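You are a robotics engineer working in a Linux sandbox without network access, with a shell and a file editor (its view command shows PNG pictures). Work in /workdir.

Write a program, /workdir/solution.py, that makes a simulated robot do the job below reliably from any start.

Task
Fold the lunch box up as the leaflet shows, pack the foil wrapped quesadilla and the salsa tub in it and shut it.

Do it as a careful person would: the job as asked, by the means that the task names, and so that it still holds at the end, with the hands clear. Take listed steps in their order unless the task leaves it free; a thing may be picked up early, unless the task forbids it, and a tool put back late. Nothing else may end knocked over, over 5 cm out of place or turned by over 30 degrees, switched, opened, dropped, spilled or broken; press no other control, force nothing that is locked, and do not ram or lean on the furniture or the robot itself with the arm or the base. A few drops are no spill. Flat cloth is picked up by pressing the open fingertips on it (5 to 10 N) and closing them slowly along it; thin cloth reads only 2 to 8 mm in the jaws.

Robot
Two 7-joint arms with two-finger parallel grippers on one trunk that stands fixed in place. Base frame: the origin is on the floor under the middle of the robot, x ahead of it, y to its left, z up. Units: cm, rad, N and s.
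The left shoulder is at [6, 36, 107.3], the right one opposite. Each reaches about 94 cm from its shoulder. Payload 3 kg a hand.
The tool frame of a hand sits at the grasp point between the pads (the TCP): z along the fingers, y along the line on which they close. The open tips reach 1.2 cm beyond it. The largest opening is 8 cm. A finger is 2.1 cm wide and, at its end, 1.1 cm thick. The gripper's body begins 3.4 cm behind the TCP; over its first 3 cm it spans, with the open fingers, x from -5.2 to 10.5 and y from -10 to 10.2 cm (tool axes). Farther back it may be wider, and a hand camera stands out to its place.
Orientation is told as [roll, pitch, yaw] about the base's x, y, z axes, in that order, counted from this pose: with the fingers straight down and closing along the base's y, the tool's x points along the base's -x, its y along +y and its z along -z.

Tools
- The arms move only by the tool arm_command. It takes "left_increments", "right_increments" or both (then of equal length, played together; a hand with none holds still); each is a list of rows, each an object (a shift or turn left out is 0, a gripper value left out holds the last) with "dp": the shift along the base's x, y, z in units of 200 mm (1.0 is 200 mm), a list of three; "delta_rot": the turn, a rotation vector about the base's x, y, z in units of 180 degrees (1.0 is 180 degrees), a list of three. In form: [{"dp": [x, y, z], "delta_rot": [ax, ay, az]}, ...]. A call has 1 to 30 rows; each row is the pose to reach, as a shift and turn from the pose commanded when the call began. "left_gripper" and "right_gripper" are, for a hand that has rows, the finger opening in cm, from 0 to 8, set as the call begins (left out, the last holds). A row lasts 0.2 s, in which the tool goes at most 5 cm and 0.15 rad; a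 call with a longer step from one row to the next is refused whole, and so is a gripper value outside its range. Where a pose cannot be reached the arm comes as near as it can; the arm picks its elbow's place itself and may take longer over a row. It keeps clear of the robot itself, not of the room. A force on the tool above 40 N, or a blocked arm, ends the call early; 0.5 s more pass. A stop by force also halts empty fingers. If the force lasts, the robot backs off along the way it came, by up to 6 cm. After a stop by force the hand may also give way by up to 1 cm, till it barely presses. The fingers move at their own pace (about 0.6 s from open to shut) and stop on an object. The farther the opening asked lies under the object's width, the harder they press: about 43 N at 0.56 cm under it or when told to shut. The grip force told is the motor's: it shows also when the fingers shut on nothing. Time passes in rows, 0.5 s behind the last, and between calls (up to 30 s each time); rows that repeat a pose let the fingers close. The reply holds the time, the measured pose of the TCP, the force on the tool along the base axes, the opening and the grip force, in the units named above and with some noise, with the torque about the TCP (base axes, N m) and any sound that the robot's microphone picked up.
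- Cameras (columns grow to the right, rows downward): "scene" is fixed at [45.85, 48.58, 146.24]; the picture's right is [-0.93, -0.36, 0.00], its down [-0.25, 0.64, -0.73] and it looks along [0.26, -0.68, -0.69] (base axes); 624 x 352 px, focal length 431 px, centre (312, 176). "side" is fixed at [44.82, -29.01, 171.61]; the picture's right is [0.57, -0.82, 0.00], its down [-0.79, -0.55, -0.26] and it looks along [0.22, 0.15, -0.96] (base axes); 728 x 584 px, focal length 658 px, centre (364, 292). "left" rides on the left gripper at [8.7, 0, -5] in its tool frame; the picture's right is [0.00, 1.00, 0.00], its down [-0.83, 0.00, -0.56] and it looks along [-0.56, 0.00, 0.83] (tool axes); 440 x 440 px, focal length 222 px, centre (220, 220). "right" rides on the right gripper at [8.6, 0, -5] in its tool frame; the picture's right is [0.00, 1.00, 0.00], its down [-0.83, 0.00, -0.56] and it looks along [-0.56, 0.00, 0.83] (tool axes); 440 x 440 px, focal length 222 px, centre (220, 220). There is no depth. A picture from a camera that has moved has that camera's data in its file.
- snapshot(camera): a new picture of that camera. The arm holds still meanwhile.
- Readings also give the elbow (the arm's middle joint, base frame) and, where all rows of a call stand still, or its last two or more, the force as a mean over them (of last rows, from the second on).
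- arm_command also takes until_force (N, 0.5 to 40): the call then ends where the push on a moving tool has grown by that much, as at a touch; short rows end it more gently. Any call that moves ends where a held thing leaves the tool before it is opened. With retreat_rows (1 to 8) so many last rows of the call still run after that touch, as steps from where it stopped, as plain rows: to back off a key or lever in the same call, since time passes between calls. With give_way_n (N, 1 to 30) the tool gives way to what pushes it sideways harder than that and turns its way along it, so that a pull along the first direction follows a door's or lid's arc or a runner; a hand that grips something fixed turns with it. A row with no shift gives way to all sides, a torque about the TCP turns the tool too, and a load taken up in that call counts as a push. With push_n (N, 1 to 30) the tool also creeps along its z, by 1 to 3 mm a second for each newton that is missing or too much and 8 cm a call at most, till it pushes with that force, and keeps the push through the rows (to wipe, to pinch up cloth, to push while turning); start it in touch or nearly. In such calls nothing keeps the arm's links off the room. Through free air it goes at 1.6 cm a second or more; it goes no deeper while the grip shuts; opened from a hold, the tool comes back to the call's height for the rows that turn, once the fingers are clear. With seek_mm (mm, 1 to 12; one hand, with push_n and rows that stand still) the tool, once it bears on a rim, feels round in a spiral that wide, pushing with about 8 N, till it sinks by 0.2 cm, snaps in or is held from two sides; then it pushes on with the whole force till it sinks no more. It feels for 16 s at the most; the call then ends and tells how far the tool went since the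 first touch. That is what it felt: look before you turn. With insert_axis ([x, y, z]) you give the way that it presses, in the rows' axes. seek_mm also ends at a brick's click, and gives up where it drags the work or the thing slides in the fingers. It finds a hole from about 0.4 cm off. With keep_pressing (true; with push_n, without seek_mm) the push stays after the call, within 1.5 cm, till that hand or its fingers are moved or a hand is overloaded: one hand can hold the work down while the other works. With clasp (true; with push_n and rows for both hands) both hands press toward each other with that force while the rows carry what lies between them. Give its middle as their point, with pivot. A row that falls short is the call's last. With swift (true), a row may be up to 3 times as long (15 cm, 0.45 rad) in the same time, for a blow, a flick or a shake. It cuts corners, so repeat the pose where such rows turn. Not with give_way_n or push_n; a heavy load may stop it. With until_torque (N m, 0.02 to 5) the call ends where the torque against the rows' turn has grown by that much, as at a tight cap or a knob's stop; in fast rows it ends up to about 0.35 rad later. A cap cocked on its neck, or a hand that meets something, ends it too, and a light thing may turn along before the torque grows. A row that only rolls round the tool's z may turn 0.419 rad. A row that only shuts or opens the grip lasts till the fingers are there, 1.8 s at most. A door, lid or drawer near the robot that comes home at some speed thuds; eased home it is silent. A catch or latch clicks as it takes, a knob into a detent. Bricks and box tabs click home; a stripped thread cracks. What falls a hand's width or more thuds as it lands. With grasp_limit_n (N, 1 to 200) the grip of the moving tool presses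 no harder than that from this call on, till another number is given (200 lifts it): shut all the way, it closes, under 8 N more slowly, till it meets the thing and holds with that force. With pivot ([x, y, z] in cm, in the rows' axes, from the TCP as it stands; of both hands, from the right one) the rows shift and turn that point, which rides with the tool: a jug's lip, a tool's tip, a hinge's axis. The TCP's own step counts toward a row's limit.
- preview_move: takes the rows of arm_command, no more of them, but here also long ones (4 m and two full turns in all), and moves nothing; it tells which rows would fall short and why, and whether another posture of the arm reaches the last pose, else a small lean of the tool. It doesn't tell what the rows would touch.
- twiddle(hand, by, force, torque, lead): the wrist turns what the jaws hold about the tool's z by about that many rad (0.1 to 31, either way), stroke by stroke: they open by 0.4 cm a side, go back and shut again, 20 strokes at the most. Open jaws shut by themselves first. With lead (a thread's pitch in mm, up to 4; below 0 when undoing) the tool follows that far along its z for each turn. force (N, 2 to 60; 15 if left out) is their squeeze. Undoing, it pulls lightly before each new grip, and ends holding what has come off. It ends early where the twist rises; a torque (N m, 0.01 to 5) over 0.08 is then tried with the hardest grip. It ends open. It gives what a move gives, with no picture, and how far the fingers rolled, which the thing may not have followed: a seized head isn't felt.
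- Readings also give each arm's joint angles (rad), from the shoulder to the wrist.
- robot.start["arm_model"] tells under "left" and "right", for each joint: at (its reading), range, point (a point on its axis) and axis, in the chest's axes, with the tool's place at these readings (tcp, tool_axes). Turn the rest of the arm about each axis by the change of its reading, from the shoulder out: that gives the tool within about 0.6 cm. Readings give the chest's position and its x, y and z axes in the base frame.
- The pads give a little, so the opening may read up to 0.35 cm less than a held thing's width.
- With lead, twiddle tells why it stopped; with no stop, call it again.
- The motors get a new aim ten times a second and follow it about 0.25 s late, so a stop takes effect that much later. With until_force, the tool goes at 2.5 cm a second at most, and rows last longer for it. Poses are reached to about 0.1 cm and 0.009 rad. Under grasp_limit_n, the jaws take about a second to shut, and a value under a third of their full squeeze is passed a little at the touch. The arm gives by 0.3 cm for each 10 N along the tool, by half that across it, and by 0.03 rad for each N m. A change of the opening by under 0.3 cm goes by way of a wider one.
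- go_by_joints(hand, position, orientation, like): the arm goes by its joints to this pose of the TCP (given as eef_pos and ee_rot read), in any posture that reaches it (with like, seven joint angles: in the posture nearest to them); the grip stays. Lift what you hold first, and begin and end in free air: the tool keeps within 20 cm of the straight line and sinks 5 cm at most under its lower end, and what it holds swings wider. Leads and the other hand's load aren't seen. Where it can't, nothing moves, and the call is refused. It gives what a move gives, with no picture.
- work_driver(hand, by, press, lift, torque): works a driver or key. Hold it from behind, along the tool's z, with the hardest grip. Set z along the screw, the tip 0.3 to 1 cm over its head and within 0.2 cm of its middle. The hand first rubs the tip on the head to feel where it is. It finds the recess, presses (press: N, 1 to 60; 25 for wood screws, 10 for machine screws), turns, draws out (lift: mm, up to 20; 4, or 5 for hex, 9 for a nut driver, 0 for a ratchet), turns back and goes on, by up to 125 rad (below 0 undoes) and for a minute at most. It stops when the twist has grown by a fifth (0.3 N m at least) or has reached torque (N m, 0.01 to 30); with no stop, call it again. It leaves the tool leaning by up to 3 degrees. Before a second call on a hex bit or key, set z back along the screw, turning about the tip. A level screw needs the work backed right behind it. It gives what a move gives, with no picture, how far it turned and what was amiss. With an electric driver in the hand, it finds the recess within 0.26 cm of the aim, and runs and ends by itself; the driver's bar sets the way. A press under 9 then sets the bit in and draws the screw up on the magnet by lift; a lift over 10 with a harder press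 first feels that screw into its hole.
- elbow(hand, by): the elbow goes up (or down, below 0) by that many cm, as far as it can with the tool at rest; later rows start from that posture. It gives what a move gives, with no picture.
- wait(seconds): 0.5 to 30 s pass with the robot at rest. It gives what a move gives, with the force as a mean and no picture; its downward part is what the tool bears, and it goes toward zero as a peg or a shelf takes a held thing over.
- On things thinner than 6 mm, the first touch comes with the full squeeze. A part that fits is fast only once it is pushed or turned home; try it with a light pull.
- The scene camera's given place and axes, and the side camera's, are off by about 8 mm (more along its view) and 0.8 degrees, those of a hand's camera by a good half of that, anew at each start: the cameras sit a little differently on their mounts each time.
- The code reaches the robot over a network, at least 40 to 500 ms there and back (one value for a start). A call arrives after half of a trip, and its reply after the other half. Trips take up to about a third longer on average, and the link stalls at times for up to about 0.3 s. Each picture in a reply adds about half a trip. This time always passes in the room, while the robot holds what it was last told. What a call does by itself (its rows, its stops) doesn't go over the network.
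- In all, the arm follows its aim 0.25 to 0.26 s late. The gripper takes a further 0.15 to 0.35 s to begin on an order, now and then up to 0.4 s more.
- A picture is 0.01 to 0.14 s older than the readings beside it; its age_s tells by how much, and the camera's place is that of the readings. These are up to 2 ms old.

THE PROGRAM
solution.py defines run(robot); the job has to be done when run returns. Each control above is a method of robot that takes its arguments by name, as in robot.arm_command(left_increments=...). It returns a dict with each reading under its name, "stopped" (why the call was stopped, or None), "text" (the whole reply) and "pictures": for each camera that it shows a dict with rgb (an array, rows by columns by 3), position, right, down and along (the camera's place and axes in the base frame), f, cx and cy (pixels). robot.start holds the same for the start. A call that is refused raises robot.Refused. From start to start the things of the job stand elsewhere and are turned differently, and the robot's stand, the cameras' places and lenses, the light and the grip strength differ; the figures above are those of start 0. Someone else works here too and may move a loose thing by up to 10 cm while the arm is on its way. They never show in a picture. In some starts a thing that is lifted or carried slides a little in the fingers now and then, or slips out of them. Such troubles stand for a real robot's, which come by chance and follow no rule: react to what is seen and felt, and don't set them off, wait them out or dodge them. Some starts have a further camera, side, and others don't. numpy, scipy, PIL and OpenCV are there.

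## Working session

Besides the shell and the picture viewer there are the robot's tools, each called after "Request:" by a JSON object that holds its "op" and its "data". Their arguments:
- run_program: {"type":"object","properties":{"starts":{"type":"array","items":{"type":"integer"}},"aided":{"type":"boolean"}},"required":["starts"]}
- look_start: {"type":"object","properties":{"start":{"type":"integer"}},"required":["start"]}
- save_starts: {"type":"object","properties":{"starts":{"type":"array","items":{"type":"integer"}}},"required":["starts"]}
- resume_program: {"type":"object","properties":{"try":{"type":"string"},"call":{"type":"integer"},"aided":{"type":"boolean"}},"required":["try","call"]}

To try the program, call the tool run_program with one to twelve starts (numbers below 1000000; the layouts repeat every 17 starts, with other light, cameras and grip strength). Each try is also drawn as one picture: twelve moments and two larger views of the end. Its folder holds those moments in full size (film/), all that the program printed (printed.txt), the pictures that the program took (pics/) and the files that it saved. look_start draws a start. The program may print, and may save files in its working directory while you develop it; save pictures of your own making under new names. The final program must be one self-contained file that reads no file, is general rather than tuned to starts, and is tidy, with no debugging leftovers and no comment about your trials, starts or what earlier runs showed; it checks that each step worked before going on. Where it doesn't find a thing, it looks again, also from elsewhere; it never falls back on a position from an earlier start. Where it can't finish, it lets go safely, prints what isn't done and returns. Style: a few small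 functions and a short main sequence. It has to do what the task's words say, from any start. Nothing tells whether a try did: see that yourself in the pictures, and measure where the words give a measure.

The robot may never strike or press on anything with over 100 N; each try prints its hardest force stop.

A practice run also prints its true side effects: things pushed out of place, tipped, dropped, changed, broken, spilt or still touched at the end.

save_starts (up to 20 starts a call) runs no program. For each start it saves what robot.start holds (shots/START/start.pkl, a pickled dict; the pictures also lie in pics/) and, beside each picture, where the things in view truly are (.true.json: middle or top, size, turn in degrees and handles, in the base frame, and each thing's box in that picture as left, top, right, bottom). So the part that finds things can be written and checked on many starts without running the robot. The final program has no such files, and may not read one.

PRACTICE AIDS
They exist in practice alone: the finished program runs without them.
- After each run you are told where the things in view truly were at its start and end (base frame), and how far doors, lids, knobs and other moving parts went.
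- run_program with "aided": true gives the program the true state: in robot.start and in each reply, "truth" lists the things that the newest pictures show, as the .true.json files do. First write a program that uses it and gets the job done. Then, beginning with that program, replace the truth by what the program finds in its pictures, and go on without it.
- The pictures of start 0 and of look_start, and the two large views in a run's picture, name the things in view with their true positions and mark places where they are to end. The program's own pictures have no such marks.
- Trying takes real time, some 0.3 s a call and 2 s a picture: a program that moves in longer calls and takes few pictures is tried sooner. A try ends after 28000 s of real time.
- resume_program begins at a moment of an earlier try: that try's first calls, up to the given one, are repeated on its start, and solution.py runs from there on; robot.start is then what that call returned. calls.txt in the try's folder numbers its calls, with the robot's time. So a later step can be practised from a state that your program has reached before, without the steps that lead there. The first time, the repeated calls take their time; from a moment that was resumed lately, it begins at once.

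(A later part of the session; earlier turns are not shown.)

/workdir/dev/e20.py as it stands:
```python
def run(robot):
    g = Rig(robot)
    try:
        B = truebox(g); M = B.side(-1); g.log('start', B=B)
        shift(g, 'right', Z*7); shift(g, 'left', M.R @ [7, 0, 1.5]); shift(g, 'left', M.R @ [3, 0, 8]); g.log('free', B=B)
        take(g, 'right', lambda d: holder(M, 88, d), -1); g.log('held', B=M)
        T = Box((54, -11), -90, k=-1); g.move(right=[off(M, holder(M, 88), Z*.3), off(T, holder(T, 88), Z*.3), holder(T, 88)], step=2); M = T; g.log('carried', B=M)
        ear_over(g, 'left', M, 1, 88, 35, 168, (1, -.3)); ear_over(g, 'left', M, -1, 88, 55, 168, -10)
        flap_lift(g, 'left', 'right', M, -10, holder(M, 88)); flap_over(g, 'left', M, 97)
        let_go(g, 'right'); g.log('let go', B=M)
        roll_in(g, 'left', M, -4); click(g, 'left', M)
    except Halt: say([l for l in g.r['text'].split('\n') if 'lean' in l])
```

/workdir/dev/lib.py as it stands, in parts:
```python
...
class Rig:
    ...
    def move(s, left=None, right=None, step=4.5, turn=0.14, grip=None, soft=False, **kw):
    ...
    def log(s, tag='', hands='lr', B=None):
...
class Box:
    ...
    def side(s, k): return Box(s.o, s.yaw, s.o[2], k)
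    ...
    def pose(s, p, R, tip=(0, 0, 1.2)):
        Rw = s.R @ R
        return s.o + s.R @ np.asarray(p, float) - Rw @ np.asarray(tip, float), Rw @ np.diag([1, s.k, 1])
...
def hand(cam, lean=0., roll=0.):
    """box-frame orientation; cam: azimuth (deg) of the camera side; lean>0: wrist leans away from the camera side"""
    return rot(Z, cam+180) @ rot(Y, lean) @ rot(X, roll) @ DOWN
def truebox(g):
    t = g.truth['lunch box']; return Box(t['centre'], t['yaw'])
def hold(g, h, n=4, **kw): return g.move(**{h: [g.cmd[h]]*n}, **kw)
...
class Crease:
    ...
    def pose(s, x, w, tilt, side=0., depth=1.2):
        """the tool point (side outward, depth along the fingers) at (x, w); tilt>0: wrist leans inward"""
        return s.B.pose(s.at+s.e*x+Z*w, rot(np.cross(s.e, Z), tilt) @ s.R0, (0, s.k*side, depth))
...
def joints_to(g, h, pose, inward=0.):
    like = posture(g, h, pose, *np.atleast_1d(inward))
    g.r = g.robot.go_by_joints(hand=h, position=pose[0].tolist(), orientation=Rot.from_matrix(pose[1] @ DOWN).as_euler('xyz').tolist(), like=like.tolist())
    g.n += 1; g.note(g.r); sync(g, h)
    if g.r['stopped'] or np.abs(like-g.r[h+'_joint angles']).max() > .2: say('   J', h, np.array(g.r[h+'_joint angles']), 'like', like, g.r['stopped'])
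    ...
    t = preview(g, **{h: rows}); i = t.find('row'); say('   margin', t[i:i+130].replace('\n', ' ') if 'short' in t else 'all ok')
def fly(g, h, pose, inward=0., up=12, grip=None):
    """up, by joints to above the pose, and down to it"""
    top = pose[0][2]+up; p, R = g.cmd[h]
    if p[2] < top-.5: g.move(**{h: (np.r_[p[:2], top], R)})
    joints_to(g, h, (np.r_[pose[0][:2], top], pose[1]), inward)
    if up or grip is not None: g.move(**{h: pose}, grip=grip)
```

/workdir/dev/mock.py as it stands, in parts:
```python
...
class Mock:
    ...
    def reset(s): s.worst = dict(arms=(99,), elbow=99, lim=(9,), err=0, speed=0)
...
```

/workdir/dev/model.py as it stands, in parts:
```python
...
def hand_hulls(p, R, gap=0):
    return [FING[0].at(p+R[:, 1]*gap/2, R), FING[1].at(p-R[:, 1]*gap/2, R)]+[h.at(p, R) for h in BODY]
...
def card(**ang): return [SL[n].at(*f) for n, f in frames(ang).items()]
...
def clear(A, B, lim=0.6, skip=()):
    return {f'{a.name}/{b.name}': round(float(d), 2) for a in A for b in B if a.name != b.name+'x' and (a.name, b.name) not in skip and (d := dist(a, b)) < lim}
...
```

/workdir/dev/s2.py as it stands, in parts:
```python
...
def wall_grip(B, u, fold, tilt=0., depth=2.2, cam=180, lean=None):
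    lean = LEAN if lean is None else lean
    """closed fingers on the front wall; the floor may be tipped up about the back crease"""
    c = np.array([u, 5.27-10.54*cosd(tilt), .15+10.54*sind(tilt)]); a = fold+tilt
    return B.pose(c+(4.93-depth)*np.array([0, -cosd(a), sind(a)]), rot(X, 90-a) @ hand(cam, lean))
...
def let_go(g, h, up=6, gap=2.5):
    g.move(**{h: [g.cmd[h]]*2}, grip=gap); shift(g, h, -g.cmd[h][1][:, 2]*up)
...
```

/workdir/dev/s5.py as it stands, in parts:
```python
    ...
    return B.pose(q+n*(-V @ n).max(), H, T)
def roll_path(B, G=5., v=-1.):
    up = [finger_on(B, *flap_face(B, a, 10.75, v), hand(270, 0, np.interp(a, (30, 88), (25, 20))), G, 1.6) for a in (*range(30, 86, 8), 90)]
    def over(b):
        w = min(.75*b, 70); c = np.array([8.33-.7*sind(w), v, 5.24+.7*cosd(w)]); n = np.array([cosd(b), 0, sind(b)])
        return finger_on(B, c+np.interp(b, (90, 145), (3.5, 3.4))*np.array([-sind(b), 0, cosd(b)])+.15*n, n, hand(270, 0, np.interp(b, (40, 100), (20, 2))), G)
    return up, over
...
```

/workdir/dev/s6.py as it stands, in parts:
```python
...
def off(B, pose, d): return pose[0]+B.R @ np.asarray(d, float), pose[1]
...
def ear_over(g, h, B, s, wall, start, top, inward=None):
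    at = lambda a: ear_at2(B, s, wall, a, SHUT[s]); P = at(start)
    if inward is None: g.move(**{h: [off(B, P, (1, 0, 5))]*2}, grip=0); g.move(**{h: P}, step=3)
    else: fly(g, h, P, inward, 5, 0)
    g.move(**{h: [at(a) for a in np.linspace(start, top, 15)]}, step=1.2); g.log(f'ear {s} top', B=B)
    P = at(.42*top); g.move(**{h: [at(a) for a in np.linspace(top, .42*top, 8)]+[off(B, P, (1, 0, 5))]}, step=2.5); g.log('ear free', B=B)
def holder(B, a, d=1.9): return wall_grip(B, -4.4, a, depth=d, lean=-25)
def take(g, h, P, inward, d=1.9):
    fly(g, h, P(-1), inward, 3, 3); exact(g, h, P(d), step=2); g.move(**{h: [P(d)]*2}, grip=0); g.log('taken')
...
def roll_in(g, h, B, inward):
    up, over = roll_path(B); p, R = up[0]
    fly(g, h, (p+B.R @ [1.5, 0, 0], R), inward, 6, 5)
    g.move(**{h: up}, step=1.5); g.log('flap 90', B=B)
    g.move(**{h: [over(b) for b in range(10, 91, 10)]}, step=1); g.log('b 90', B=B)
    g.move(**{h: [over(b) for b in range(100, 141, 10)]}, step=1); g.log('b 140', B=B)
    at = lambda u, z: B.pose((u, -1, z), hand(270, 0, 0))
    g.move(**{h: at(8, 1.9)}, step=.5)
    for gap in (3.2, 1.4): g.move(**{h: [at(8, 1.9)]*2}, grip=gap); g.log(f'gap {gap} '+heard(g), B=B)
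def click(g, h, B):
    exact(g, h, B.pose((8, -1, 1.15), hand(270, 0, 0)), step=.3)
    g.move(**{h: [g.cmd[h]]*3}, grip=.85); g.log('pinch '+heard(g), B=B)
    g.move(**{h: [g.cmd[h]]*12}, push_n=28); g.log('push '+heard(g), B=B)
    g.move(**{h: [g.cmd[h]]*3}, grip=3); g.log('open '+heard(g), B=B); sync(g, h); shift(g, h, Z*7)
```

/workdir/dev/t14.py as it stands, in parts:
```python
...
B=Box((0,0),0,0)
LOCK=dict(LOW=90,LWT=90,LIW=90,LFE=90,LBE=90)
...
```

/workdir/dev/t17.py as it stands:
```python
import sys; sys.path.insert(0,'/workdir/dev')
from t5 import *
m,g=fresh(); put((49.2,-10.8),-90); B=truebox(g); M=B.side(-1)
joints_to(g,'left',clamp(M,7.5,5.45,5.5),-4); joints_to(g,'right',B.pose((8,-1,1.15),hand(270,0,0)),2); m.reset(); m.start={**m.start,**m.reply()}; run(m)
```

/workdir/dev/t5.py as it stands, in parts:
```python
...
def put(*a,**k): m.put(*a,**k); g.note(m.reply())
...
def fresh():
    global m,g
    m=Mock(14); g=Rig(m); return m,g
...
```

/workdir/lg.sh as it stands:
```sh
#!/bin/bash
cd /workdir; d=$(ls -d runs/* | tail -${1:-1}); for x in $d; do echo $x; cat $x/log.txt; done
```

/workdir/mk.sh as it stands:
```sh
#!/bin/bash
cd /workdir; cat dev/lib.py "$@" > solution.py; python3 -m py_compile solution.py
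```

```bash
cd /workdir; python3 - <<'E'
s=open('dev/lib.py').read()
a=s.index('def fly(')
s=s[:a]+'''def fly(g, h, pose, inward=0., up=12, grip=None):
    """up, by joints to above the pose, and down to it"""
    top = pose[0][2]+up; p, R = g.cmd[h]
    if p[2] < top-.5: g.move(**{h: (np.r_[p[:2], top], R)})
    if grip is not None and abs(g.r[h+'_finger_gap']-grip) > .3: hold(g, h, 2, grip=grip)
    joints_to(g, h, (np.r_[pose[0][:2], top], pose[1]), inward)
    if up: g.move(**{h: pose})
'''
open('dev/lib.py','w').write(s)
s=open('dev/s6.py').read()
s=s.replace("else: fly(g, h, P, inward, 5, 0)","else: fly(g, h, off(B, P, (4, 0, 6)), inward, 0, 0); g.move(**{h: [off(B, P, (1, 0, 4)), P]}, step=3)")
s=s.replace("    up, over = roll_path(B); p, R = up[0]\n","    up, over = roll_path(B); up = up[1:]; p, R = up[0]\n")
open('dev/s6.py','w').write(s)
s=open('dev/s5.py').read()
s=s.replace("np.interp(a, (30, 88), (25, 20))","20")
open('dev/s5.py','w').write(s)
s=open('dev/e20.py').read()
s=s.replace("(54, -11)","(54, -17)").replace("1, 88, 35, 168","1, 85, 35, 163").replace("-1, 88, 55, 168","-1, 87, 55, 168").replace("M, 97)","M, 103)")
open('dev/e20.py','w').write(s)
E
python3 dev/t17.py s2.py s3.py s4.py s5.py s6.py e20.py; ./mk.sh dev/drag.py dev/s[2-6].py dev/e20.py
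cat > /tmp/t.py <<'E'
import sys; sys.path.insert(0,'/workdir/dev')
from t14 import *
up,over=roll_path(B)
for a,P in zip(range(30,90,8),up):
    A=md.hand_hulls(*P,5); b=A[2].V; i=b[:,2].argmin(); print(a,b[i],md.clear(A,md.card(FW=87,BW=85,ROW=max(a,50),RFE=80,RBE=80,**LOCK),.8))
E
python3 /tmp/t.py s2.py s3.py s4.py s5.py s6.py
```

```text
    ear 1 top 3.8 hand l7 | y -43.7 | lim 0.31 l 6 | err 0 | v 0.06
    ear free 3.8 hand l7 | y -43.7 | lim 0.31 l 6 | err 0 | v 0.06
30 [31.76  1.    3.48] {}
38 [30.94  1.    4.73] {}
46 [29.95  1.    5.86] {'f+/RIW': 0.43}
54 [28.82  1.    6.84] {'f+/RIW': 0.01}
62 [27.56  1.    7.65] {'f+/RIW': 0.01}
70 [26.19  1.    8.28] {'f+/RIW': 0.01}
78 [24.76  1.    8.71] {'f+/RIW': 0.0}
86 [22.53  1.    8.98] {'f+/RIW': -0.75}
```

Request:
{"op": "resume_program", "data": {"try": "073_start14", "call": 167, "aided": true}}

```text
start 14: the program ran to its end; ended at 386 s after 46 calls; force stops 0; side effects: none; picture: runs/076_start14/film.png
truly, at the start (base frame, cm): lunch box middle [46.8, -7.0, 74.1], turned -74.0 degrees; foil wrapped quesadilla middle [40.9, -37.6, 74.8], turned -6.0 degrees; lunch box inside top [47.2, -6.9, 74.3], turned -74.0 degrees; salsa tub middle [51.3, -33.1, 75.0], turned -116.0 degrees; lunch box left wall top middle [43.0, 6.3, 74.1], turned to 0.0 degrees (shut 90.0, open 0.0); lunch box left outer wall middle [43.8, 3.5, 74.1], turned to -0.0 degrees (shut 90.0, open 0.0); lunch box left inner wall middle [42.2, 9.0, 74.1], turned to 0.0 degrees (shut 90.0, open 0.0); lunch box left front ear middle [36.6, 0.8, 74.1], turned to -0.0 degrees (shut 90.0, open 0.0); lunch box right inner wall middle [51.4, -22.9, 74.1], turned to 0.0 degrees (shut 90.0, open 0.0);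 lunch box left back ear middle [51.3, 5.0, 74.1], turned to 0.0 degrees (shut 90.0, open 0.0); lunch box right wall top middle [50.7, -20.2, 74.1], turned to 0.0 degrees (shut 90.0, open 0.0); lunch box right front ear middle [42.3, -19.0, 74.1], turned to -0.0 degrees (shut 90.0, open 0.0); lunch box front wall middle [39.4, -9.1, 74.1], turned to 0.0 degrees (shut 90.0, open 0.0); green lid middle [41.8, 21.2, 75.2], turned 90.0 degrees; lunch box right outer wall middle [49.9, -17.4, 74.1], turned to -0.0 degrees (shut 90.0, open 0.0); lunch box back wall middle [54.3, -4.8, 74.1], turned to -0.0 degrees (shut 90.0, open 0.0)
truly, at the end (base frame, cm): lunch box middle [56.0, -31.1, 74.1], turned -83.0 degrees; foil wrapped quesadilla middle [40.9, -37.6, 74.8], turned -6.0 degrees; lunch box inside top [56.4, -31.1, 74.3], turned -83.0 degrees; salsa tub middle [53.5, -42.1, 75.0], turned -127.0 degrees; lunch box left inner wall middle [54.0, -15.8, 78.4], turned to -1.3 degrees (shut 90.0, open 0.0); lunch box left front ear middle [51.9, -23.5, 76.7], turned to 87.8 degrees (shut 90.0, open 0.0); lunch box left wall top middle [54.3, -18.3, 77.0], turned to -1.6 degrees (shut 90.0, open 0.0); lunch box front wall middle [50.7, -31.8, 76.7], turned to 86.9 degrees (shut 90.0, open 0.0); lunch box left outer wall middle [54.7, -20.7, 75.5], turned to 31.9 degrees (shut 90.0, open 0.0); lunch box left back ear middle [58.1, -22.5, 76.7], turned to 82.6 degrees (shut 90.0, open 0.0); lunch box left lid wing middle [60.7, -21.4, 84.4], turned to -0.0 degrees (shut 90.0, open 0.0); lunch box lid middle [61.8, -30.4, 84.3], turned to 0.4 degrees (shut 90.0, open 0.0); lunch box back wall middle [61.4, -30.4, 76.7], turned to 86.2 degrees (shut 90.0, open 0.0);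 lunch box tuck flap middle [62.3, -30.3, 91.6], turned to 0.7 degrees (shut 90.0, open 0.0); lunch box right wall top middle [57.0, -39.1, 79.3], turned to 88.7 degrees (shut 90.0, open 0.0); lunch box right inner wall middle [57.0, -38.7, 76.8], turned to 90.5 degrees (shut 90.0, open 0.0)
truly, parts that move: lunch box left wall top turns from 90 (shut) to 0 (open) degrees: 0 at the start, -1.6 to 0 on the way, -1.6 at the end; lunch box left outer wall turns from 90 (shut) to 0 (open) degrees: -0 at the start, -0 to 90.5 on the way, 31.9 at the end; lunch box left inner wall turns from 90 (shut) to 0 (open) degrees: 0 at the start, -1.3 to 0 on the way, -1.3 at the end; lunch box left front ear turns from 90 (shut) to 0 (open) degrees: -0 at the start, -0 to 169.4 on the way, 87.8 at the end; lunch box right inner wall turns from 90 (shut) to 0 (open) degrees: 0 at the start, 0 to 90.5 on the way, 90.5 at the end; lunch box left back ear turns from 90 (shut) to 0 (open) degrees: 0 at the start, 0 to 160.5 on the way, 82.6 at the end; lunch box right wall top turns from 90 (shut) to 0 (open) degrees: 0 at the start, 0 to 88.9 on the way, 88.7 at the end; lunch box right front ear turns from 90 (shut) to 0 (open) degrees: -0 at the start, -0 to 89.4 on the way, 89.4 at the end
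```

```bash
cd /workdir; ./lg.sh | sed 's/RBE=89?* RFE=89?* RIW=9.?* ROW=89?* RWT=89?*//' | cut -c1-240
```

```text
runs/076_start14
[0] start: l[-9.02 3.11 5.65] F[0.3 0.2 -1.2] g5.82 r[8.01 -0.85 2.02] F[0.1 -0.8 0.5] g3.05 | BW=88 FW=87 LBE=54 LFE=73  @49.1,-10.8,-90
[3] free: l[-18.99 3.02 15.02] F[0.3 -0.8 0.1] g5.82 e[0.03 -0.09 -0.13] 0.3d r[8.09 -0.87 7.89] F[0.4 0.3 0.5] g3.05 e[0.08 -0.02 -1.13] 0.5d | BW=88 FW=87 LBE=54 LFE=73?  @49.1,-10.8,-90
[9] taken: l[52.08 8.14 89.06] F[0.6 0.7 -0.3] g5.82 e[-0.13 -0.08 -0.09] 0.1d r[43.72 -15.64 78.32] F[-0.1 1.1 1.3] g0.28 | BW=88 FW=87 LBE=54 LFE=73  @49.2,-10.8,-90
[9] held: | BW=88 FW=87 LBE=54 LFE=73  @49.2,-10.8,-90
[10] carried: r[-4.99 -5.51 4.43] F[0.4 0.3 1.6] g0.28 e[-0.08 -0.10 0.16] 0.8d | BW=88 FW=86 LBE=54 LFE=73  @54.0,-17.2,-90 tilt1
[14] ear 1 top: l[5.88 3.04 4.51] F[0.2 -0.7 0.7] g0.02 e[0.11 0.04 0.17] 0.4d r[-5.00 -5.54 4.37] F[-0.5 0.3 0.7] g0.28 e[-0.09 -0.13 0.10] 0.8d | BW=86 FW=87 LBE=160 LFE=73  @54.0,-17.3,-91
[15] ear free: l[12.34 2.33 9.17] F[-0.3 0.6 -1.1] g0.02 | BW=86 FW=87 LBE=83 LFE=73  @53.9,-17.2,-90
[19] ear -1 top: l[5.77 -2.91 4.23] F[0.1 0.7 0.9] g0.02 r[-4.99 -5.58 4.34] F[-0.5 -0.5 0.0] g0.28 e[-0.08 -0.17 0.07] 0.6d | BW=86 FW=87 LBE=83 LFE=169  @53.9,-17.2,-90
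[20] ear free: l[12.18 -3.10 8.97] F[1.0 -0.7 -0.4] g0.02 e[0.16 -0.15 -0.16] 0.4d | BW=86 FW=87 LBE=83 LFE=88  @53.9,-17.2,-90
[21] lifted: l[12.18 -3.06 9.00] F[-0.3 0.3 0.6] g0.02 e[0.16 -0.11 -0.13] 0.4d r[-4.81 -5.47 8.45] F[0.4 -0.2 -0.7] g0.28 e[0.10 -0.06 -0.12] 0.3d | BW=86 FW=87 LBE=83 LFE=88  @54.0,-16.7,-90 tilt6
[26] level: l[16.47 -3.02 4.79] F[0.0 -1.3 -0.6] g0.02 r[-4.82 -5.37 4.30] F[-0.0 0.7 3.5] g0.28 | BW=86 FW=87 LBE=83 LFE=88 LOW=33  @54.1,-17.1,-90
[27] flap 70: l[12.50 -2.97 9.22] F[0.7 -0.2 -0.3] g0.02 r[-4.84 -5.41 4.29] F[0.6 -0.2 3.7] g0.28 | BW=86 FW=87 LBE=86 LFE=88 LOW=68  @54.1,-17.1,-90
[28] flap top: l[8.16 -2.61 10.26] F[9.0 0.9 5.4] g0.02 e[0.24 0.39 0.06] 1.9d r[-5.15 -5.38 4.27] F[-7.2 -0.0 -0.3] g0.28 e[-0.24 0.03 0.00] 1.7d | BW=86 FW=87 LBE=90 LFE=90 LOW=90  @54.3,-17.6,-92
[29] flap free: l[21.74 -3.14 12.36] F[0.7 0.2 0.1] g0.02 e[0.13 -0.14 0.01] 0.4d r[-4.82 -5.43 4.29] F[-0.6 -0.8 1.7] g0.28 | BW=86 FW=87 LBE=83 LFE=88 LOW=90?  @54.1,-17.1,-90
[31] let go: l[21.70 -3.11 12.35] F[0.2 0.3 -0.4] g0.02 r[-7.56 -5.49 9.61] F[0.3 -0.3 0.5] g2.47 e[-0.12 0.11 -0.09] 0.4d | BW=86 FW=87 LBE=83? LFE=88? LOW=44  @54.0,-17.1,-90
[35] flap 90: l[12.57 -0.97 9.12] F[0.7 -0.5 1.1] g5.04 e[0.23 0.03 0.05] 0.2d r[-7.50 -5.45 9.63] F[0.6 -0.1 -0.5] g2.47 e[-0.06 0.15 -0.07] 0.4d | BW=86 FW=87 LBE=83 LFE=88 LOW=49  @54.9,-22.9,-87 tilt7
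[36] b 90: l[7.35 -0.97 6.68] F[1.0 -0.5 -0.4] g5.05 | BW=86 FW=87 LBE=83 LFE=88 LOW=40  @55.8,-29.8,-84
[37] b 140: l[8.14 -1.04 4.35] F[0.8 -0.1 -0.8] g5.05 | BW=86 FW=87 LBE=83 LFE=88 LOW=25  @55.9,-30.6,-83
[39] gap 3.2 : l[8.06 -0.97 3.13] F[-0.1 0.7 0.2] g3.24 | BW=86 FW=87 LBE=83 LFE=88 LOW=19  @56.0,-31.1,-82
[40] gap 1.4 : | BW=86 FW=87 LBE=83 LFE=88 LOW=31  @56.0,-31.1,-82
[43] pinch : l[8.05 -1.00 2.37] F[0.0 -0.3 -0.3] g0.83 | BW=86 FW=87 LBE=83 LFE=88 LOW=27  @56.0,-31.1,-82
[44] push : l[7.95 -0.99 1.21] F[6.8 -8.9 26.8] g0.93 r[-7.49 -5.50 9.66] F[-0.1 0.4 -0.2] g2.47 | BW=86 FW=87 LBE=83 LFE=88 LOW=20  @56.0,-31.1,-82
[45] open : l[7.98 -0.90 1.20] F[0.3 0.1 0.2] g3.02 r[-7.50 -5.46 9.63] F[-0.1 -0.4 -0.2] g2.47 e[-0.06 0.14 -0.07] 0.4d | BW=86 FW=87 LBE=83 LFE=88 LOW=20  @56.0,-31.1,-83
```

```bash
cd /workdir; cat > /tmp/t.py <<'E'
import sys; sys.path.insert(0,'/workdir/dev')
from t14 import *
for hu,hl,v in ((-4.4,-25,-1),(-4.4,-25,-.5),(-4.4,-33,-.6),(-4.4,-40,-.6)):
  H=md.hand_hulls(*wall_grip(B,hu,88,depth=1.9,lean=hl),.3)
  for h in H: h.name='H'+h.name
  print(hu,hl,v,md.clear(H,md.card(FW=88,BW=88,**LOCK),.8,skip=[('Hf+','FW'),('Hf-','FW')]))
  up,over=roll_path(B,v=v)
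  for b in (30,60,80,100,120,140):
    A=md.hand_hulls(*over(b),5); print('  ',b,md.clear(A,H+[c for c in md.card(FW=87,BW=88,**LOCK) if c.name[0]!='R' or c.name=='RLW'],1.2))
  A=md.hand_hulls(*B.pose((8,v,1.15),hand(270,0,0)),1); print('   click',md.clear(A,H,1.2))
m,g=fresh(); put((54,-17),-90); B=truebox(g); M=B.side(-1)
for ri in (-1,-7):
 for li in (-4,-10,0):
  print(ri,li); joints_to(g,'right',holder(M,88),ri); joints_to(g,'left',off(M,holder(B,88),(10,0,10)),-10); m.reset(); roll_in(g,'left',M,li); click(g,'left',M)
E
python3 /tmp/t.py s2.py s3.py s4.py s5.py s6.py
```

```text
-4.4 -25 -1 {'Hf+/LWT': 0.76, 'Hf+/LIW': 0.71, 'Hf-/LWT': 0.76, 'Hf-/LIW': 0.7, 'Hbody/LID': 0.75, 'Hbody/LLW': 0.72}
   30 {}
   60 {}
   80 {'body/Hbbox': 0.99}
   100 {'body/Hbbox': 0.59}
   120 {'body/Hbbox': 0.54}
   140 {'body/Hbbox': 0.61, 'bbox/LID': 1.18, 'bbox/RLW': 1.18}
   click {'body/Hbbox': 0.6}
-4.4 -25 -0.5 {'Hf+/LWT': 0.76, 'Hf+/LIW': 0.71, 'Hf-/LWT': 0.76, 'Hf-/LIW': 0.7, 'Hbody/LID': 0.75, 'Hbody/LLW': 0.72}
   30 {'bbox/RLW': 0.85}
   60 {'bbox/LID': 0.84, 'bbox/RLW': 0.8}
   80 {'bbox/LID': 0.79, 'bbox/TF': 0.93, 'bbox/RLW': 0.79}
   100 {'body/Hbbox': 1.06, 'bbox/LID': 0.76, 'bbox/TF': 0.96, 'bbox/RLW': 0.76}
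   120 {'body/Hbbox': 1.0, 'bbox/LID': 0.73, 'bbox/RLW': 0.73}
   140 {'body/Hbbox': 1.07, 'bbox/LID': 0.7, 'bbox/RLW': 0.69}
   click {'body/Hbbox': 1.09}
-4.4 -33 -0.6 {'Hf+/LOW': 0.79, 'Hf+/LWT': 0.39, 'Hf+/LIW': 0.35, 'Hf+/LFE': 0.59, 'Hf-/LOW': 0.79, 'Hf-/LWT': 0.55, 'Hf-/LIW': 0.53, 'Hf-/LFE': 0.59, 'Hbody/LID': 0.74, 'Hbody/LOW': 0.75, 'Hbody/LWT': 0.55, 'Hbody/LLW': 0.66}
   30 {'bbox/RLW': 0.95}
   60 {'bbox/LID': 0.93, 'bbox/RLW': 0.9}
   80 {'bbox/LID': 0.89, 'bbox/TF': 1.02, 'bbox/RLW': 0.89}
   100 {'body/Hbbox': 1.01, 'bbox/LID': 0.86, 'bbox/TF': 1.03, 'bbox/RLW': 0.85}
   120 {'body/Hbbox': 0.96, 'bbox/LID': 0.82, 'bbox/RLW': 0.83}
   140 {'body/Hbbox': 1.03, 'bbox/LID': 0.8, 'bbox/RLW': 0.79}
   click {'body/Hbbox': 1.01}
-4.4 -40 -0.6 {'Hf+/LOW': 0.48, 'Hf+/LWT': 0.03, 'Hf+/LIW': 0.08, 'Hf+/LFE': 0.31, 'Hf-/LOW': 0.48, 'Hf-/LWT': 0.54, 'Hf-/LIW': 0.53, 'Hf-/LFE': 0.31, 'Hbody/LID': 0.75, 'Hbody/LOW': 0.41, 'Hbody/LWT': 0.41, 'Hbody/LFE': 0.73, 'Hbody/LBE': 0.74, 'Hbody/LLW': 0.63}
   30 {'bbox/RLW': 0.95}
   60 {'bbox/LID': 0.93, 'bbox/RLW': 0.9}
   80 {'bbox/LID': 0.89, 'bbox/TF': 1.02, 'bbox/RLW': 0.89}
   100 {'body/Hbbox': 1.08, 'bbox/LID': 0.86, 'bbox/TF': 1.03, 'bbox/RLW': 0.85}
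   120 {'body/Hbbox': 1.14, 'bbox/LID': 0.82, 'bbox/RLW': 0.83}
   140 {'bbox/LID': 0.8, 'bbox/RLW': 0.79}
   click {}
-1 -4
    b 90 2.6 hand l7 | y -42.7 | lim 0.56 r 4 | err 0 | v 0.08
    b 140 2.1 l7 fork | y -42.7 | lim 0.56 r 4 | err 0 | v 0.05
    gap 3.2  2.0 l7 fork | y -42.7 | lim 0.56 r 4 | err 0 | v 0.01
    gap 1.4  2.0 l7 fork | y -42.7 | lim 0.56 r 4 | err 0 | v 0
    pinch  2.0 l7 fork | y -42.7 | lim 0.56 r 4 | err 0 | v 0.01
    push  2.0 l7 fork | y -42.7 | lim 0.56 r 4 | err 0 | v 0
    open  2.0 l7 fork | y -42.7 | lim 0.56 r 4 | err 0 | v 0
-1 -10
    b 90 2.6 hand l7 | y -42.7 | lim 0.56 r 4 | err 0 | v 0.07
    b 140 2.1 l7 fork | y -42.7 | lim 0.56 r 4 | err 0 | v 0.05
    gap 3.2  2.0 l7 fork | y -42.7 | lim 0.56 r 4 | err 0 | v 0.01
    gap 1.4  2.0 l7 fork | y -42.7 | lim 0.56 r 4 | err 0 | v 0
    pinch  2.0 l7 fork | y -42.7 | lim 0.56 r 4 | err 0 | v 0.01
    push  2.0 l7 fork | y -42.7 | lim 0.56 r 4 | err 0 | v 0
    open  2.0 l7 fork | y -42.7 | lim 0.56 r 4 | err 0 | v 0
-1 0
    b 90 2.6 hand l7 | y -42.7 | lim 0.56 r 4 | err 0 | v 0.09
    b 140 2.1 l7 fork | y -42.7 | lim 0.56 r 4 | err 0 | v 0.05
    gap 3.2  2.0 l7 fork | y -42.7 | lim 0.56 r 4 | err 0 | v 0.01
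    gap 1.4  2.0 l7 fork | y -42.7 | lim 0.56 r 4 | err 0 | v 0
    pinch  2.0 l7 fork | y -42.7 | lim 0.56 r 4 | err 0 | v 0.01
    push  2.0 l7 fork | y -42.7 | lim 0.56 r 4 | err 0 | v 0
    open  2.0 l7 fork | y -42.7 | lim 0.56 r 4 | err 0 | v 0
-7 -4
    b 90 2.6 hand l7 | y -48.5 | lim 0.52 r 4 | err 0 | v 0.08
    b 140 2.3 hand l7 | y -48.5 | lim 0.52 r 4 | err 0 | v 0.05
    gap 3.2  2.8 l7 fork | y -48.5 | lim 0.52 r 4 | err 0 | v 0.01
    gap 1.4  2.8 l7 fork | y -48.5 | lim 0.52 r 4 | err 0 | v 0
    pinch  2.8 l7 fork | y -48.5 | lim 0.52 r 4 | err 0 | v 0.01
    push  2.8 l7 fork | y -48.5 | lim 0.52 r 4 | err 0 | v 0
    open  2.8 l7 fork | y -48.5 | lim 0.52 r 4 | err 0 | v 0
-7 -10
    b 90 2.6 hand l7 | y -48.5 | lim 0.52 r 4 | err 0 | v 0.07
    b 140 2.3 hand l7 | y -48.5 | lim 0.52 r 4 | err 0 | v 0.05
    gap 3.2  2.8 l7 fork | y -48.5 | lim 0.52 r 4 | err 0 | v 0.01
    gap 1.4  2.8 l7 fork | y -48.5 | lim 0.52 r 4 | err 0 | v 0
    pinch  2.8 l7 fork | y -48.5 | lim 0.52 r 4 | err 0 | v 0.01
    push  2.8 l7 fork | y -48.5 | lim 0.52 r 4 | err 0 | v 0
    open  2.8 l7 fork | y -48.5 | lim 0.52 r 4 | err 0 | v 0
-7 0
    b 90 2.6 hand l7 | y -48.5 | lim 0.52 r 4 | err 0 | v 0.09
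    b 140 2.3 hand l7 | y -48.5 | lim 0.52 r 4 | err 0 | v 0.05
    gap 3.2  2.8 l7 fork | y -48.5 | lim 0.52 r 4 | err 0 | v 0.01
    gap 1.4  2.8 l7 fork | y -48.5 | lim 0.52 r 4 | err 0 | v 0
    pinch  2.8 l7 fork | y -48.5 | lim 0.52 r 4 | err 0 | v 0.01
    push  2.8 l7 fork | y -48.5 | lim 0.52 r 4 | err 0 | v 0
    open  2.8 l7 fork | y -48.5 | lim 0.52 r 4 | err 0 | v 0
```

```bash
cd /workdir; python3 - <<'E'
s=open('dev/s6.py').read()
s=s.replace("def holder(B, a, d=1.9): return wall_grip(B, -4.4, a, depth=d, lean=-25)","def holder(B, a, d=1.8): return wall_grip(B, -4.2, a, depth=d, lean=-33)").replace("inward, d=1.9","inward, d=1.8")
s=s.replace("at = lambda u, z: B.pose((u, -1, z), hand(270, 0, 0))","at = lambda u, z: B.pose((u, -.7, z), hand(270, 0, 2))").replace("(8, -1, 1.15)","(8, -.7, 1.15)")
open('dev/s6.py','w').write(s)
s=open('dev/s5.py').read()
s=s.replace("G=5., v=-1.","G=5., v=-.7").replace("(20, 2))","(20, 4))")
open('dev/s5.py','w').write(s)
s=open('dev/e20.py').read()
s=s.replace("M, 103)","M, 88)").replace("        let_go(g, 'right'); g.log('let go', B=M)\n","").replace("roll_in(g, 'left', M, -4); ","roll_in(g, 'left', M, -4); let_go(g, 'right', 9); ").replace("d), -1)","d), -4)")
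open('dev/e20.py','w').write(s)
E
python3 dev/t17.py s2.py s3.py s4.py s5.py s6.py e20.py; ./mk.sh dev/drag.py dev/s[2-6].py dev/e20.py
```

```text
    carried 23.3 cam fork | y -49.1 | lim 0.5 r 4 | err 0 | v 0.08
    ear 1 top 5.0 hand l7 | y -49.1 | lim 0.31 l 6 | err 0 | v 0.06
    ear free 5.0 hand l7 | y -49.1 | lim 0.31 l 6 | err 0 | v 0.06
    ear -1 top 6.4 hand l7 | y -49.1 | lim 0.39 l 6 | err 0 | v 0.07
    ear free 6.4 hand l7 | y -49.1 | lim 0.49 l 6 | err 0 | v 0.05
    lifted 10.2 hand l6 | y -49.2 | lim 0.52 r 4 | err 0 | v 0.04
    level 13.0 hand l6 | y -49.2 | lim 0.52 r 4 | err 0 | v 0.09
    flap 70 16.2 l7 fork | y -49.1 | lim 0.56 r 4 | err 0 | v 0.02
    flap top 14.4 l7 fork | y -49.1 | lim 0.56 r 4 | err 0 | v 0.03
    flap free 11.8 l7 fork | y -49.1 | lim 0.56 r 4 | err 0 | v 0.05
    flap 90 8.2 hand fork | y -49.1 | lim 0.56 r 4 | err 0 | v 0.08
    b 90 4.2 hand l7 | y -49.1 | lim 0.56 r 4 | err 0 | v 0.07
    b 140 3.9 hand l7 | y -49.1 | lim 0.56 r 4 | err 0 | v 0.04
    gap 3.2  5.0 hand l7 | y -49.1 | lim 0.56 r 4 | err 0 | v 0.01
    gap 1.4  5.1 hand l7 | y -49.1 | lim 0.56 r 4 | err 0 | v 0
    pinch  5.1 hand l7 | y -49.1 | lim 0.46 r 4 | err 0 | v 0.1
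```

Request:
{"op": "resume_program", "data": {"try": "073_start14", "call": 167, "aided": true}}

```text
start 14: the program ran to its end; ended at 386 s after 45 calls; force stops 0; side effects: none; picture: runs/077_start14/film.png
truly, at the start (base frame, cm): lunch box middle [46.8, -7.0, 74.1], turned -74.0 degrees; foil wrapped quesadilla middle [40.9, -37.6, 74.8], turned -6.0 degrees; lunch box inside top [47.2, -6.9, 74.3], turned -74.0 degrees; salsa tub middle [51.3, -33.1, 75.0], turned -116.0 degrees; lunch box left wall top middle [43.0, 6.3, 74.1], turned to 0.0 degrees (shut 90.0, open 0.0); lunch box left outer wall middle [43.8, 3.5, 74.1], turned to -0.0 degrees (shut 90.0, open 0.0); lunch box left inner wall middle [42.2, 9.0, 74.1], turned to 0.0 degrees (shut 90.0, open 0.0); lunch box left front ear middle [36.6, 0.8, 74.1], turned to -0.0 degrees (shut 90.0, open 0.0); lunch box right inner wall middle [51.4, -22.9, 74.1], turned to 0.0 degrees (shut 90.0, open 0.0); lunch box left back ear middle [51.3, 5.0, 74.1], turned to 0.0 degrees (shut 90.0, open 0.0); lunch box right wall top middle [50.7, -20.2, 74.1], turned to 0.0 degrees (shut 90.0, open 0.0); lunch box right front ear middle [42.3, -19.0, 74.1], turned to -0.0 degrees (shut 90.0, open 0.0); lunch box front wall middle [39.4, -9.1, 74.1], turned to 0.0 degrees (shut 90.0, open 0.0); green lid middle [41.8, 21.2, 75.2], turned 90.0 degrees; lunch box right outer wall middle [49.9, -17.4, 74.1], turned to -0.0 degrees (shut 90.0, open 0.0); lunch box back wall middle [54.3, -4.8, 74.1], turned to -0.0 degrees (shut 90.0, open 0.0)
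truly, at the end (base frame, cm): lunch box middle [54.0, -17.2, 74.1], turned -90.0 degrees; foil wrapped quesadilla middle [40.9, -37.6, 74.8], turned -6.0 degrees; lunch box inside top [54.4, -17.2, 74.3], turned -90.0 degrees; salsa tub middle [52.0, -32.6, 75.0], turned -124.0 degrees; lunch box left wall top middle [54.0, -9.2, 79.3], turned to 86.7 degrees (shut 90.0, open 0.0); lunch box left inner wall middle [54.0, -9.6, 76.8], turned to 92.5 degrees (shut 90.0, open 0.0); lunch box left outer wall middle [54.1, -8.8, 76.7], turned to 89.4 degrees (shut 90.0, open 0.0); lunch box left front ear middle [50.9, -9.2, 76.7], turned to 89.4 degrees (shut 90.0, open 0.0); lunch box left back ear middle [57.2, -9.2, 76.7], turned to 89.4 degrees (shut 90.0, open 0.0); lunch box left lid wing middle [59.9, -8.2, 84.4], turned to -0.2 degrees (shut 90.0, open 0.0); lunch box right wall top middle [54.0, -25.2, 79.3], turned to 88.7 degrees (shut 90.0, open 0.0); lunch box right front ear middle [50.9, -25.2, 76.7], turned to 89.4 degrees (shut 90.0, open 0.0); lunch box front wall middle [48.6, -17.2, 76.7], turned to 86.6 degrees (shut 90.0, open 0.0); lunch box right outer wall middle [54.0, -25.6, 76.7], turned to 89.4 degrees (shut 90.0, open 0.0); lunch box lid middle [59.8, -17.2, 84.3], turned to 0.2 degrees (shut 90.0, open 0.0); lunch box right inner wall middle [54.0, -24.8, 76.8], turned to 90.5 degrees (shut 90.0, open 0.0)
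truly, parts that move: lunch box left wall top turns from 90 (shut) to 0 (open) degrees: 0 at the start, 0 to 86.7 on the way, 86.7 at the end; lunch box left outer wall turns from 90 (shut) to 0 (open) degrees: -0 at the start, -0 to 90.5 on the way, 89.4 at the end; lunch box left inner wall turns from 90 (shut) to 0 (open) degrees: 0 at the start, 0 to 92.5 on the way, 92.5 at the end; lunch box left front ear turns from 90 (shut) to 0 (open) degrees: -0 at the start, -0 to 171.2 on the way, 89.4 at the end; lunch box right inner wall turns from 90 (shut) to 0 (open) degrees: 0 at the start, 0 to 90.5 on the way, 90.5 at the end; lunch box left back ear turns from 90 (shut) to 0 (open) degrees: 0 at the start, 0 to 161 on the way, 89.4 at the end; lunch box right wall top turns from 90 (shut) to 0 (open) degrees: 0 at the start, 0 to 88.9 on the way, 88.7 at the end; lunch box right front ear turns from 90 (shut) to 0 (open) degrees: -0 at the start, -0 to 89.4 on the way, 89.4 at the end
```

```bash
cd /workdir; ./lg.sh | sed 's/RBE=89?* RFE=89?* RIW=9.?* ROW=89?* RWT=89?*//' | cut -c1-240 | tail -n +7
```

```text
[13] ear 1 top: l[5.81 2.89 4.34] F[-0.7 -1.5 -1.3] g0.00 r[-4.97 -5.46 4.45] F[0.6 0.8 0.4] g0.27 e[-0.12 -0.05 0.17] 0.3d | BW=87 FW=87 LBE=161 LFE=73  @54.0,-17.1,-90 tilt1
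[14] ear free: l[12.51 2.41 9.03] F[0.7 0.1 -0.5] g0.00 | BW=87 FW=87 LBE=83 LFE=73  @53.9,-17.1,-90 tilt1
[18] ear -1 top: l[5.80 -2.86 4.17] F[-0.4 0.8 1.4] g0.00 r[-4.95 -5.51 4.43] F[0.8 -1.1 0.6] g0.27 e[-0.10 -0.10 0.15] 0.2d | BW=87 FW=87 LBE=83 LFE=171  @53.9,-17.0,-90 tilt1
[19] ear free: l[12.10 -3.08 9.23] F[0.1 -0.1 -0.5] g0.00 e[0.08 -0.13 0.10] 0.3d | BW=87 FW=87 LBE=83 LFE=90  @53.9,-17.1,-90 tilt1
[20] lifted: r[-4.83 -5.42 8.60] F[0.3 -0.4 -0.8] g0.27 | BW=87 FW=87 LBE=83 LFE=90  @53.9,-16.5,-90 tilt6
[25] level: l[16.49 -2.90 4.83] F[-0.2 -0.1 -1.0] g0.00 r[-4.97 -5.42 4.30] F[0.0 0.0 1.2] g0.27 | BW=87 FW=87 LBE=83 LFE=90 LOW=32  @54.0,-17.1,-90
[26] flap 70: l[12.48 -2.80 9.04] F[0.2 0.0 -0.6] g0.00 e[-0.03 0.20 -0.04] 0.4d | BW=87 FW=87 LBE=87 LFE=90 LOW=68  @54.0,-17.1,-90
[27] flap top: l[10.78 -2.85 10.02] F[1.6 1.2 0.2] g0.00 e[-0.13 0.15 -0.03] 0.4d | BW=87 FW=87 LBE=88 LFE=90 LOW=80  @54.0,-17.1,-90
[28] flap free: l[21.68 -3.18 12.36] F[-0.2 -0.2 -0.4] g0.00 e[0.07 -0.18 0.01] 0.5d r[-4.94 -5.47 4.30] F[-0.6 0.1 0.5] g0.27 | BW=87 FW=87 LBE=83 LFE=90 LOW=80?  @53.9,-17.1,-90
[32] flap 90: l[12.45 -0.58 9.02] F[2.7 0.5 0.3] g5.05 e[0.11 0.12 -0.05] 0.2d | BW=87 FW=87 LBE=89 LFE=90 LOW=86  @53.9,-17.1,-90
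[33] b 90: l[7.39 -0.62 6.72] F[-0.2 0.1 2.2] g5.02 e[0.04 0.08 0.16] 0.2d | BW=87 FW=87 LBE=90 LFE=90 LOW=90  @54.0,-17.1,-90
[34] b 140: l[7.99 -0.66 4.34] F[-2.4 0.5 2.8] g5.10 e[-0.16 0.04 0.11] 0.5d | BW=87 FW=88 LBE=90 LFE=90 LOW=90  @54.0,-17.0,-90
[36] gap 3.2 : l[7.95 -0.74 3.08] F[-3.1 0.9 -0.8] g3.23 r[-4.80 -5.51 4.29] F[1.6 -0.1 0.8] g0.27 | BW=87 FW=88 LBE=90 LFE=90 LOW=90  @53.9,-16.8,-89
[37] gap 1.4 : l[7.85 -0.71 3.17] F[-5.2 0.6 1.3] g1.81 e[-0.19 -0.01 0.07] 0.7d r[-4.73 -5.49 4.30] F[4.9 0.3 -1.0] g0.27 | BW=87 FW=88 LBE=89 LFE=89 LOW=89  @53.9,-16.8,-89
[42] pinch heard: click, click: l[7.80 -0.38 2.65] F[-0.6 0.2 18.6] g0.91 e[-0.20 0.32 0.30] 0.4d r[-9.81 -5.86 11.70] F[-0.0 0.8 -0.5] g2.45 e[-0.05 -0.18 -0.13] 0.2d | BW=87 FW=87 LBE=90 LFE=90 LOW=90  @54.1,-17.2,-90
[43] push : l[7.79 -0.34 1.98] F[1.6 -1.5 26.9] g0.90 | BW=87 FW=87 LBE=90 LFE=90 LOW=90  @54.0,-17.2,-90
[44] open : l[7.81 -0.37 2.03] F[0.4 -0.5 1.8] g2.98 | BW=87 FW=87 LBE=89 LFE=89 LOW=89  @54.0,-17.2,-90
```

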